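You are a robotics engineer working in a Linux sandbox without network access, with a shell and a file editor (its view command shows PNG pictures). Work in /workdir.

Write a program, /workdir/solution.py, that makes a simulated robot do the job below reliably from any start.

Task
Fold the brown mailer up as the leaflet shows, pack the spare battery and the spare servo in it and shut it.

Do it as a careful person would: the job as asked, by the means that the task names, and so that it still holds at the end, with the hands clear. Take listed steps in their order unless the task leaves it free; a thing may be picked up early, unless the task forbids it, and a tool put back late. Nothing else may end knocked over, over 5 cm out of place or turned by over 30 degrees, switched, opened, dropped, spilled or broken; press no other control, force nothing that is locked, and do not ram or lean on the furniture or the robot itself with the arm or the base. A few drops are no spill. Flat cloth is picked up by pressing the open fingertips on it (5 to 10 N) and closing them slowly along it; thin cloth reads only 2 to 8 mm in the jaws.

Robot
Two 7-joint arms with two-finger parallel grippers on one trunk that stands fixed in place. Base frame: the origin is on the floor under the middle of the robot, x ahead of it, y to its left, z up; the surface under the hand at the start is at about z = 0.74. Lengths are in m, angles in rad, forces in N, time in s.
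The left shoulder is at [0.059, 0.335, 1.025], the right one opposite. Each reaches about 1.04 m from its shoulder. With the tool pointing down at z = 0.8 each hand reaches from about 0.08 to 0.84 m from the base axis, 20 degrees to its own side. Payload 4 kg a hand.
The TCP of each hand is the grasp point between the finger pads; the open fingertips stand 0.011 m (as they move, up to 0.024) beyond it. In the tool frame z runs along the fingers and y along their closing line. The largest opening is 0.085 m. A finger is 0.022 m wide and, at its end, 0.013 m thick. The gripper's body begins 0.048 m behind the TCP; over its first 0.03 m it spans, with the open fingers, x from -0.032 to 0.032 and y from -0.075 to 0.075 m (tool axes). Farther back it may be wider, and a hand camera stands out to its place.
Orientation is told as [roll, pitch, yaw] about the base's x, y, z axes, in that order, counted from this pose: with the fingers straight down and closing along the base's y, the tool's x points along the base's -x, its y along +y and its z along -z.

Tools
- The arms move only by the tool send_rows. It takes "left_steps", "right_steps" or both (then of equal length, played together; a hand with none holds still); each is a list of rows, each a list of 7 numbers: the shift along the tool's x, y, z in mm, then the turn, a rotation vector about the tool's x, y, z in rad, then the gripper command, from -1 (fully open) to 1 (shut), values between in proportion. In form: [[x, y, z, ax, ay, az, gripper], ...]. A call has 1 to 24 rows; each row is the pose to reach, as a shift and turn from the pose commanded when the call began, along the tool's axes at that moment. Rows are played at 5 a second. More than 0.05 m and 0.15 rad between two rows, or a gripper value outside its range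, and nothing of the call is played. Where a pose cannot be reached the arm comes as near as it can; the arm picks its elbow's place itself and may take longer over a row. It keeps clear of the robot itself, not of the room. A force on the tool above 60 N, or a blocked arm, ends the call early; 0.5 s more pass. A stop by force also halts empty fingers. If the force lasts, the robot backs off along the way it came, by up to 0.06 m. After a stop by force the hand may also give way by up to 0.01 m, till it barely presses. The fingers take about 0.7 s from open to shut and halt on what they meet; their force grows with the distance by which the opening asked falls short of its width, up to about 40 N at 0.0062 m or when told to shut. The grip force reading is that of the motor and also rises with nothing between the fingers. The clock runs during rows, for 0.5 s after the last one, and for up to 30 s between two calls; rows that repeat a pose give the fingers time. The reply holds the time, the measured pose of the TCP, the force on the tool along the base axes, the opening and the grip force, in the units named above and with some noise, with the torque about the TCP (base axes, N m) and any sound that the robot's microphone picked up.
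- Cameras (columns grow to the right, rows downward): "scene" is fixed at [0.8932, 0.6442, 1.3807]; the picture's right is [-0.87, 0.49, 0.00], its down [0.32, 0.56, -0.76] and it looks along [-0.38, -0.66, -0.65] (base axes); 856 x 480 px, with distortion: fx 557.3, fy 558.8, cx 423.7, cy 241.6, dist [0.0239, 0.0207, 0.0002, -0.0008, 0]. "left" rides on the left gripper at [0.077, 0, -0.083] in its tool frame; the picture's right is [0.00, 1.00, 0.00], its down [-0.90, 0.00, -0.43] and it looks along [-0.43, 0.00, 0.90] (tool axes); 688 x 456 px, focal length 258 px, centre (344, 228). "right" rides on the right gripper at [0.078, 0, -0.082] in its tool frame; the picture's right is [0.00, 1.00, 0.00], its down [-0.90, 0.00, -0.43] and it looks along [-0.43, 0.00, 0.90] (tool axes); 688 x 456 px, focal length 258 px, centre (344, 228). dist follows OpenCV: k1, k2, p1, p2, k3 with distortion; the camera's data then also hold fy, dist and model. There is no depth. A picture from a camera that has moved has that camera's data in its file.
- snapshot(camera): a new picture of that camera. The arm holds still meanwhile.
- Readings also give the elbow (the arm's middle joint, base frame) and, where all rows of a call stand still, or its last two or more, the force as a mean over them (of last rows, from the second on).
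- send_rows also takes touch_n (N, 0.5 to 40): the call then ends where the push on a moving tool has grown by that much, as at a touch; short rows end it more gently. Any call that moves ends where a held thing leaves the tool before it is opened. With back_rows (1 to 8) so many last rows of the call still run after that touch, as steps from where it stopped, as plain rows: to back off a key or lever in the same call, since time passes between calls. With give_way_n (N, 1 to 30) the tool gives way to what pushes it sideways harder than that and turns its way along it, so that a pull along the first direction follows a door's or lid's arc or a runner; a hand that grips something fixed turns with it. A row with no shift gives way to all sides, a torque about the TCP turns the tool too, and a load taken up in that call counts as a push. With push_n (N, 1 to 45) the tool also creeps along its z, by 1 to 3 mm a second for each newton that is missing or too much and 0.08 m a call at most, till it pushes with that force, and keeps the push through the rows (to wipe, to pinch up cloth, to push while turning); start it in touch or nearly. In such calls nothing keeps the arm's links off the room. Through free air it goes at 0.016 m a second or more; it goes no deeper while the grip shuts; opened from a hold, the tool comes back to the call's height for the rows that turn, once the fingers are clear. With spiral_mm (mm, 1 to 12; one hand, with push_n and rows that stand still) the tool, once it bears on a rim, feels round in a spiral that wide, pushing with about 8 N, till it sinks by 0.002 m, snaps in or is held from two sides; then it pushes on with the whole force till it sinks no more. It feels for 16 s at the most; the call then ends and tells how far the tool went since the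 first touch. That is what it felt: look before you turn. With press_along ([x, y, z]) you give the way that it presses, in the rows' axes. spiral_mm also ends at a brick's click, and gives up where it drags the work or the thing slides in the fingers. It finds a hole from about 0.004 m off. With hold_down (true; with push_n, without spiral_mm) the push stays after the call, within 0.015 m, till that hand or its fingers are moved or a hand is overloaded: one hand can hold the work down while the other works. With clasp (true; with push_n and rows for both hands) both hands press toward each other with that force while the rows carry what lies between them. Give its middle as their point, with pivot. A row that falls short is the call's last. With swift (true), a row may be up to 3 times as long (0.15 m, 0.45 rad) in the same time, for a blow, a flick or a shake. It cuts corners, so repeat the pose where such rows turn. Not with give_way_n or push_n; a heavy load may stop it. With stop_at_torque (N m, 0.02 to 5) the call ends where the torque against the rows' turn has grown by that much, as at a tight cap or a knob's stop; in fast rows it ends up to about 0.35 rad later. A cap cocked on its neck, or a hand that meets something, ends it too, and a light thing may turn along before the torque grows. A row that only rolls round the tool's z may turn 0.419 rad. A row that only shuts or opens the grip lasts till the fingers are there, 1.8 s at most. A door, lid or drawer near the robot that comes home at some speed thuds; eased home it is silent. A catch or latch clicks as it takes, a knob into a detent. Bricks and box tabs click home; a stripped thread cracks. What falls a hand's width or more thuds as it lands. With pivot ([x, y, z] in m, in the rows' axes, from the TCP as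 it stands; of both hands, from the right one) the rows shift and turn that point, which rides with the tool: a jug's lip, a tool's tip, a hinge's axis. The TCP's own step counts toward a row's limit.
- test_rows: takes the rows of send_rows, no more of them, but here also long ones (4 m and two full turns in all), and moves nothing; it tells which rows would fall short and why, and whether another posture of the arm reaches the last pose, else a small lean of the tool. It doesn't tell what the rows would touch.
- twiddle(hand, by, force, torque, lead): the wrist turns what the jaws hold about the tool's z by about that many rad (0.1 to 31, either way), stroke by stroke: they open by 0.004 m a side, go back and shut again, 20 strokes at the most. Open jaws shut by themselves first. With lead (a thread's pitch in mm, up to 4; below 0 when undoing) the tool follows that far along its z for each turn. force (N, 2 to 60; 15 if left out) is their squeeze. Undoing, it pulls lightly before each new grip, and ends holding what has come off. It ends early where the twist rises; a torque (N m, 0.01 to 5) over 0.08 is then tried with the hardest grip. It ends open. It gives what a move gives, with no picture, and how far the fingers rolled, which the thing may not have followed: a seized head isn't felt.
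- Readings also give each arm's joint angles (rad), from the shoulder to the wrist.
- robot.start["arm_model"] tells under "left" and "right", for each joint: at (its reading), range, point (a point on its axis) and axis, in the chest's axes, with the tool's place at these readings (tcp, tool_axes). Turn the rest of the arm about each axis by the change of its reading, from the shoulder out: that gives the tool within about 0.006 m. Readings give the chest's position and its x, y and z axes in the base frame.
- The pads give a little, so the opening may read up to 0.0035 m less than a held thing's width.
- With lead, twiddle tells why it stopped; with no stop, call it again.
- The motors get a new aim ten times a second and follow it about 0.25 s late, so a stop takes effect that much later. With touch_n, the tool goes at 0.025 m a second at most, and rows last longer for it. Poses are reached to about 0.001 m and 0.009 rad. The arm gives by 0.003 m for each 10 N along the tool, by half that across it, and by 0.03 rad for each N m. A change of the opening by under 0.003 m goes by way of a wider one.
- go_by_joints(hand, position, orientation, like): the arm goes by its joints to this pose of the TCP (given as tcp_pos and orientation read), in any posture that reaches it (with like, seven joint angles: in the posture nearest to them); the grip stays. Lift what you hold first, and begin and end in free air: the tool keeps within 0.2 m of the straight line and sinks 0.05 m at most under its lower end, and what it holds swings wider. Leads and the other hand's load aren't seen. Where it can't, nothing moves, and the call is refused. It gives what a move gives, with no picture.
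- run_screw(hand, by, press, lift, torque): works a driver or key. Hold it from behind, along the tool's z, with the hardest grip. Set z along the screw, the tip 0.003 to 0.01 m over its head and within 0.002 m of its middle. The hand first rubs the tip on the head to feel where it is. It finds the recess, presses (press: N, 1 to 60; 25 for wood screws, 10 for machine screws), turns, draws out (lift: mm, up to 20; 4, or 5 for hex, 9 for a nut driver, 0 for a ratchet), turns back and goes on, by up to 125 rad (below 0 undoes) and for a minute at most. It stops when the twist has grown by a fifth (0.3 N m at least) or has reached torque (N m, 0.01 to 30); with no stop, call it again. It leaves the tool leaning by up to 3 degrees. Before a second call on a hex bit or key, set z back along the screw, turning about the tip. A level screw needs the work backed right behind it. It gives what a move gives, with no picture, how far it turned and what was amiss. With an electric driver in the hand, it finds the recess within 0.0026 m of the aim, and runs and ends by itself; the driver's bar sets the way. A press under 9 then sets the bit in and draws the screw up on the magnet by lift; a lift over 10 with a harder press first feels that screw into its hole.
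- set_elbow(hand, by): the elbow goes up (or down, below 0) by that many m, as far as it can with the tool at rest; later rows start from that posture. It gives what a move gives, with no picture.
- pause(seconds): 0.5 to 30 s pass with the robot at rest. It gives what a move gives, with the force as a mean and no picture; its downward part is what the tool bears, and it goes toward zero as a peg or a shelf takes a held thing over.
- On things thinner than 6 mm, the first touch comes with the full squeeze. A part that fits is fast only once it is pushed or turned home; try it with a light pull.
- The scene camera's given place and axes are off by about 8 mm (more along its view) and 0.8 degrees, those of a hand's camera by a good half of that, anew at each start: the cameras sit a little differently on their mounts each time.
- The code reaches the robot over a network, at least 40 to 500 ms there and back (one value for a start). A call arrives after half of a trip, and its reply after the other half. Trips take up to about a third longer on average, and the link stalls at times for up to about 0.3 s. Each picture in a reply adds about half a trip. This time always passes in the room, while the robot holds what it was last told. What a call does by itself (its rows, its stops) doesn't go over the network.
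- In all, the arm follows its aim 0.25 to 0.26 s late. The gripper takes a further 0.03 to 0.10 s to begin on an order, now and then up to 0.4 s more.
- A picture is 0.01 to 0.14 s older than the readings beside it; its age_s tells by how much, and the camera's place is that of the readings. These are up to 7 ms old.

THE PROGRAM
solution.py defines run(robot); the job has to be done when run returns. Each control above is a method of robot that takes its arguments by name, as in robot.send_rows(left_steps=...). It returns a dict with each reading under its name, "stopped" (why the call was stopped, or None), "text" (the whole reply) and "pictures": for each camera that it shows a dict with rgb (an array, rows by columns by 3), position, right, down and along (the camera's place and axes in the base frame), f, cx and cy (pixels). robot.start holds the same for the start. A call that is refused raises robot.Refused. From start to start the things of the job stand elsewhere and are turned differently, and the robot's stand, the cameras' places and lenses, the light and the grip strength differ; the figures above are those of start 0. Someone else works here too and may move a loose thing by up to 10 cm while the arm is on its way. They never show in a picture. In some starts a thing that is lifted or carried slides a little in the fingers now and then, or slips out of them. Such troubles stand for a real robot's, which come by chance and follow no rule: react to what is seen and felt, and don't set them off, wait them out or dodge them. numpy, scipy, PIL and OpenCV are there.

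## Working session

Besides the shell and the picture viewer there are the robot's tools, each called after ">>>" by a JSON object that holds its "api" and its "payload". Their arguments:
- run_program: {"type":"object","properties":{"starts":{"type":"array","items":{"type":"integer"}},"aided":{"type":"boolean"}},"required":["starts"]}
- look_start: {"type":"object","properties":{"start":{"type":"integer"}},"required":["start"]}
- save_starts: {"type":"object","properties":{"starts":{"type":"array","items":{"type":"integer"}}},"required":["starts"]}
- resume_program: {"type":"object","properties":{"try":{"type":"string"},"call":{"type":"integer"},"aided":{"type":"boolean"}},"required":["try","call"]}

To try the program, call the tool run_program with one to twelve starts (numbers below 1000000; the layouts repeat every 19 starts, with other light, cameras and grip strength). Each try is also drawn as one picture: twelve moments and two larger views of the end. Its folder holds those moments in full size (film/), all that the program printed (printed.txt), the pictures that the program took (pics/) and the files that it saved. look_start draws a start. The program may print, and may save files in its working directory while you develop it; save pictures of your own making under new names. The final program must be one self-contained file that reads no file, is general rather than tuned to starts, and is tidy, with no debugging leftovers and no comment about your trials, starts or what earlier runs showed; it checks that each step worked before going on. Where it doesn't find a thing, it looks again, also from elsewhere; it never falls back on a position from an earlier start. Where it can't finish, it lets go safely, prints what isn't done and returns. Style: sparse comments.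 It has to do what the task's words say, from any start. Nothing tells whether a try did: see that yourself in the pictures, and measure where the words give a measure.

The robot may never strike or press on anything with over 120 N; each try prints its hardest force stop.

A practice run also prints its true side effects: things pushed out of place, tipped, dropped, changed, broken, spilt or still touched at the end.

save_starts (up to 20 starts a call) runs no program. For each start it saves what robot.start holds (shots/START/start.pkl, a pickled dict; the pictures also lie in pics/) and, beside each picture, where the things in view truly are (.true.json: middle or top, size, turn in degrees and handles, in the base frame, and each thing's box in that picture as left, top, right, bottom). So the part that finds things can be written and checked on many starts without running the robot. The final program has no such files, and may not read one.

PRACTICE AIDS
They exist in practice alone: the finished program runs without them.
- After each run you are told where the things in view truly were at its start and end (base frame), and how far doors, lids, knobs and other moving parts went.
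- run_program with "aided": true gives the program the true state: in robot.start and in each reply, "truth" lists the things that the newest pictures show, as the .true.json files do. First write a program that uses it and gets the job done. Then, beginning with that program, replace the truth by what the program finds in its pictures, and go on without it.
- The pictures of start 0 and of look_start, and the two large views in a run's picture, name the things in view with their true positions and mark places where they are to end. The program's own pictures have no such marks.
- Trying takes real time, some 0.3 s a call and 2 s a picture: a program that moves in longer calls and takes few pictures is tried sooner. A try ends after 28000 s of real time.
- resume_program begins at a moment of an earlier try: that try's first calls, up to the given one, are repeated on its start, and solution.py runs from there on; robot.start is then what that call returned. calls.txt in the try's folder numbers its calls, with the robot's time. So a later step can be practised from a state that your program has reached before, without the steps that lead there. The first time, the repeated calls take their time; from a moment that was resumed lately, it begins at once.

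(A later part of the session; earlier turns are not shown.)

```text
truly, at the start (base frame, m): brown mailer middle [0.375, 0.136, 0.741], turned -69.0 degrees; spare battery middle [0.322, -0.161, 0.748], turned -138.0 degrees; brown mailer inside top [0.379, 0.137, 0.743], turned -69.0 degrees; spare servo middle [0.356, -0.077, 0.749], turned 158.0 degrees; brown mailer left lid wing middle [0.48, 0.267, 0.741], turned to 0.0 degrees (shut 90.0, open 0.0); brown mailer left back ear middle [0.409, 0.25, 0.741], turned to 0.0 degrees (shut 90.0, open 0.0); brown mailer lid middle [0.511, 0.187, 0.741], turned to -0.0 degrees (shut 90.0, open 0.0); brown mailer back wall middle [0.444, 0.162, 0.741], turned to -0.0 degrees (shut 90.0, open 0.0); brown mailer tuck flap middle [0.574, 0.211, 0.741], turned to -0.0 degrees (shut 90.0, open 0.0); brown mailer left outer wall middle [0.338, 0.234, 0.741], turned to -0.0 degrees (shut 90.0, open 0.0); brown mailer left wall top middle [0.328, 0.262, 0.741], turned to -0.0 degrees (shut 90.0, open 0.0); brown mailer right inner wall middle [0.433, -0.018, 0.741], turned to -0.0 degrees (shut 90.0, open 0.0); brown mailer left inner wall middle [0.318, 0.289, 0.741], turned to -0.0 degrees (shut 90.0, open 0.0); brown mailer right wall top middle [0.423, 0.01, 0.741], turned to -0.0 degrees (shut 90.0, open 0.0); brown mailer right lid wing middle [0.541, 0.106, 0.741], turned to 0.0 degrees (shut 90.0, open 0.0); brown mailer right back ear middle [0.476, 0.072, 0.741], turned to 0.0 degrees (shut 90.0, open 0.0)
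truly, at the end (base frame, m): brown mailer middle [0.464, 0.022, 0.741], turned -90.0 degrees; brown mailer left wall top middle [0.464, 0.098, 0.794], turned to 94.0 degrees (shut 90.0, open 0.0); brown mailer right wall top middle [0.465, -0.053, 0.794], turned to 93.8 degrees (shut 90.0, open 0.0); brown mailer left outer wall middle [0.464, 0.101, 0.768], turned to 89.5 degrees (shut 90.0, open 0.0); brown mailer left lid wing middle [0.465, 0.088, 0.774], turned to 95.7 degrees (shut 90.0, open 0.0); brown mailer right outer wall middle [0.465, -0.056, 0.768], turned to 89.5 degrees (shut 90.0, open 0.0); brown mailer left inner wall middle [0.464, 0.094, 0.768], turned to 85.2 degrees (shut 90.0, open 0.0); brown mailer right lid wing middle [0.466, -0.043, 0.774], turned to 95.4 degrees (shut 90.0, open 0.0); brown mailer right inner wall middle [0.465, -0.049, 0.768], turned to 85.4 degrees (shut 90.0, open 0.0); brown mailer lid middle [0.465, 0.022, 0.793], turned to 90.9 degrees (shut 90.0, open 0.0); brown mailer front wall middle [0.418, 0.022, 0.768], turned to 89.1 degrees (shut 90.0, open 0.0); brown mailer back wall middle [0.51, 0.023, 0.768], turned to 91.3 degrees (shut 90.0, open 0.0); red plug middle [0.634, -0.353, 0.746], turned 0.0 degrees; mailer leaflet middle [0.749, 0.036, 0.873], turned -94.0 degrees; plug-in relay middle [0.398, 0.568, 0.755], turned -97.0 degrees; yellow plug middle [0.693, -0.351, 0.746], turned 0.0 degrees
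truly, parts that move: brown mailer left lid wing turns from 90 (shut) to 0 (open) degrees: 0 at the start, 0 to 163.3 on the way, 95.7 at the end; brown mailer left back ear turns from 90 (shut) to 0 (open) degrees: 0 at the start, -0.2 to 158.1 on the way, 89.4 at the end; brown mailer lid turns from 90 (shut) to 0 (open) degrees: -0 at the start, -3.4 to 91.5 on the way, 90.9 at the end; brown mailer back wall turns from 90 (shut) to 0 (open) degrees: -0 at the start, -0 to 134 on the way, 91.3 at the end; brown mailer tuck flap turns from 90 (shut) to 0 (open) degrees: -0 at the start, -33.7 to 104.2 on the way, 88.7 at the end; brown mailer left outer wall turns from 90 (shut) to 0 (open) degrees: -0 at the start, -0.2 to 90.6 on the way, 89.5 at the end; brown mailer left wall top turns from 90 (shut) to 0 (open) degrees: -0 at the start, -0 to 94.4 on the way, 94 at the end; brown mailer right inner wall turns from 90 (shut) to 0 (open) degrees: -0 at the start, -0 to 110.6 on the way, 85.4 at the end
raising the front wall: the servo was not gripped
raising the front wall: the servo slipped out
The mailer is folded, packed and shut.

start 760014: the program ran to its end; ended at 864 s after 398 calls; force stops 0; side effects: none; picture: runs/083_start760014/film.png
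truly, at the start (base frame, m): brown mailer middle [0.351, 0.024, 0.741], turned -106.0 degrees; spare battery middle [0.369, -0.174, 0.748], turned -65.0 degrees; brown mailer inside top [0.355, 0.023, 0.743], turned -106.0 degrees; spare servo middle [0.526, -0.267, 0.749], turned 147.0 degrees; red plug middle [0.634, -0.403, 0.746], turned 0.0 degrees; yellow plug middle [0.693, -0.401, 0.746], turned 0.0 degrees; brown mailer left back ear middle [0.446, 0.095, 0.741], turned to 0.0 degrees (shut 90.0, open 0.0); brown mailer left lid wing middle [0.514, 0.066, 0.741], turned to 0.0 degrees (shut 90.0, open 0.0); brown mailer back wall middle [0.422, 0.004, 0.741], turned to -0.0 degrees (shut 90.0, open 0.0); brown mailer lid middle [0.49, -0.016, 0.741], turned to -0.0 degrees (shut 90.0, open 0.0); brown mailer left outer wall middle [0.381, 0.125, 0.741], turned to -0.0 degrees (shut 90.0, open 0.0); brown mailer left wall top middle [0.389, 0.154, 0.741], turned to -0.0 degrees (shut 90.0, open 0.0); blue plug middle [0.753, -0.401, 0.746], turned 0.0 degrees; brown mailer left inner wall middle [0.397, 0.181, 0.741], turned to -0.0 degrees (shut 90.0, open 0.0); brown mailer tuck flap middle [0.555, -0.035, 0.741], turned to -0.0 degrees (shut 90.0, open 0.0); brown mailer left front ear middle [0.309, 0.135, 0.741], turned to -0.0 degrees (shut 90.0, open 0.0)
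truly, at the end (base frame, m): brown mailer middle [0.46, 0.016, 0.741], turned -88.0 degrees; brown mailer left wall top middle [0.458, 0.091, 0.794], turned to 94.0 degrees (shut 90.0, open 0.0); brown mailer right wall top middle [0.462, -0.059, 0.794], turned to 93.9 degrees (shut 90.0, open 0.0); brown mailer left outer wall middle [0.458, 0.094, 0.768], turned to 89.5 degrees (shut 90.0, open 0.0); brown mailer left lid wing middle [0.459, 0.081, 0.774], turned to 94.9 degrees (shut 90.0, open 0.0); brown mailer right outer wall middle [0.463, -0.063, 0.768], turned to 89.5 degrees (shut 90.0, open 0.0); brown mailer left inner wall middle [0.458, 0.087, 0.768], turned to 85.2 degrees (shut 90.0, open 0.0); brown mailer right lid wing middle [0.463, -0.05, 0.774], turned to 94.8 degrees (shut 90.0, open 0.0); brown mailer right inner wall middle [0.462, -0.056, 0.768], turned to 85.3 degrees (shut 90.0, open 0.0); brown mailer lid middle [0.461, 0.016, 0.793], turned to 90.7 degrees (shut 90.0, open 0.0); brown mailer front wall middle [0.413, 0.014, 0.768], turned to 89.0 degrees (shut 90.0, open 0.0); brown mailer back wall middle [0.506, 0.017, 0.768], turned to 91.4 degrees (shut 90.0, open 0.0); plug-in relay middle [0.398, 0.518, 0.755], turned -97.0 degrees; push-on knob middle [0.328, 0.517, 0.748], turned -94.0 degrees; mailer leaflet middle [0.737, 0.073, 0.873], turned -89.0 degrees; red plug middle [0.634, -0.403, 0.746], turned 0.0 degrees
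truly, parts that move: brown mailer left back ear turns from 90 (shut) to 0 (open) degrees: 0 at the start, 0 to 159.7 on the way, 89.4 at the end; brown mailer left lid wing turns from 90 (shut) to 0 (open) degrees: 0 at the start, 0 to 161.5 on the way, 94.9 at the end; brown mailer back wall turns from 90 (shut) to 0 (open) degrees: -0 at the start, -0 to 134.1 on the way, 91.4 at the end; brown mailer lid turns from 90 (shut) to 0 (open) degrees: -0 at the start, -2.5 to 91.1 on the way, 90.7 at the end; brown mailer left outer wall turns from 90 (shut) to 0 (open) degrees: -0 at the start, -0 to 90.7 on the way, 89.5 at the end; brown mailer left wall top turns from 90 (shut) to 0 (open) degrees: -0 at the start, -0 to 94.8 on the way, 94 at the end; brown mailer left inner wall turns from 90 (shut) to 0 (open) degrees: -0 at the start, -0 to 109.3 on the way, 85.2 at the end; brown mailer tuck flap turns from 90 (shut) to 0 (open) degrees: -0 at the start, -34.1 to 105.5 on the way, 88.9 at the end
The mailer is folded, packed and shut.
```

```bash
cd /workdir && python tmp/cs.py '083_*' && cmp solution.py tmp/final_082.py && echo same-build
python tmp/tr.py 083_start760007 | head -14; echo; python tmp/tr.py 083_start760019 | tail -12; for f in runs/08[123]_*/printed.txt; do grep -v "folded, packed" $f | sed "s|^|$f: |"; done
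```

```text
same-build
000_right.png [ 365. -127. 1127.]  bat (320,-159)
002_right.png [ 352. -120. 1174.]  bat (320,-160)
003_left.png [ 348.  180. 1170.]  servo (340,-77)
007_right.png [ 587. -111. 1124.]  servo (362,-83)
011_right.png [ 427.  -43. 1023.]  servo (355,-79)
018_right.png [ 427. -123. 1023.]  bat (321,-161) servo (356,-81)
023_right.png [ 507.  -50. 1113.]  bat (325,-160) servo (359,-80)
027_right.png [ 318. -125.  961.]  bat (323,-161) servo (358,-81)
042_right.png [ 507.  -50. 1113.]  bat (532,-241) servo (359,-81)
059_right.png [ 506.  -51. 1112.]  bat (532,-240) servo (416,-104)
062_right.png [ 507.  -50. 1113.]  bat (532,-240) servo (416,-103)
067_right.png [410. -69. 960.]  servo (416,-102)
084_right.png [ 507.  -49. 1113.]  bat (532,-241)
087_right.png [ 507.  -49. 1114.]  bat (532,-240)

349_right.png [ 424. -244.  962.]  servo (607,-229)
354_right.png [ 582. -130. 1113.]  bat (542,-290) servo (613,-231)
358_right.png [ 510. -267.  961.]  bat (541,-285) servo (612,-224)
379_right.png [ 580. -130. 1113.]  servo (613,-231)
380_left.png [ 579.  170. 1111.]  bat (464,58)
382_right.png [ 632. -201.  961.]  servo (615,-230)
393_left.png [ 578.  169. 1115.]  bat (465,57)
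396_left.png [ 577.  170. 1114.]  bat (465,57)
398_right.png [ 688. -144.  961.]  servo (684,-172)
406_left.png [ 507.  269. 1133.]  bat (473,58)
431_left.png [ 351.   43. 1034.]  bat (479,46) servo (483,-5)
457_right.png [ 355.    2. 1036.]  bat (482,49)
runs/081_start404/printed.txt: raising the front wall: the battery slipped out
runs/081_start416/printed.txt: packing the servo: the servo was not gripped
runs/081_start419/printed.txt: packing the battery: the battery slipped out
runs/082_start580/printed.txt: raising the front wall: the battery slipped out
runs/082_start582/printed.txt: raising the front wall: the servo was not gripped
runs/083_start760003/printed.txt: packing the battery: the battery slipped out
runs/083_start760007/printed.txt: raising the front wall: the servo was not gripped
runs/083_start760007/printed.txt: raising the front wall: the servo slipped out
runs/083_start760012/printed.txt: packing the servo: the servo slipped out
runs/083_start760019/printed.txt: packing the servo: the servo was not gripped
```

View /workdir/tmp/a.png

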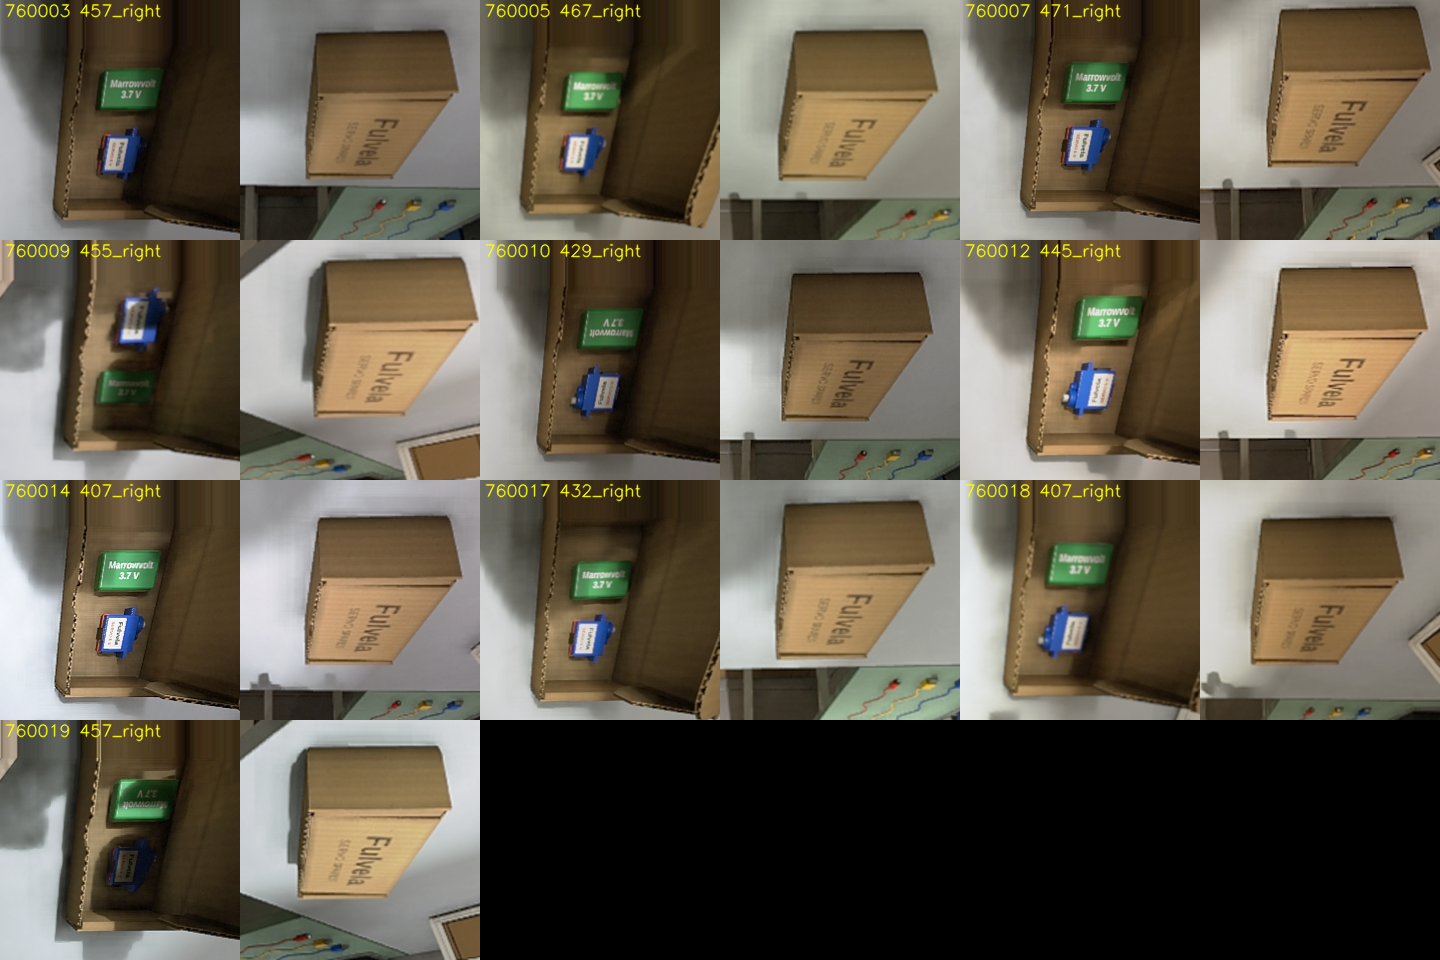

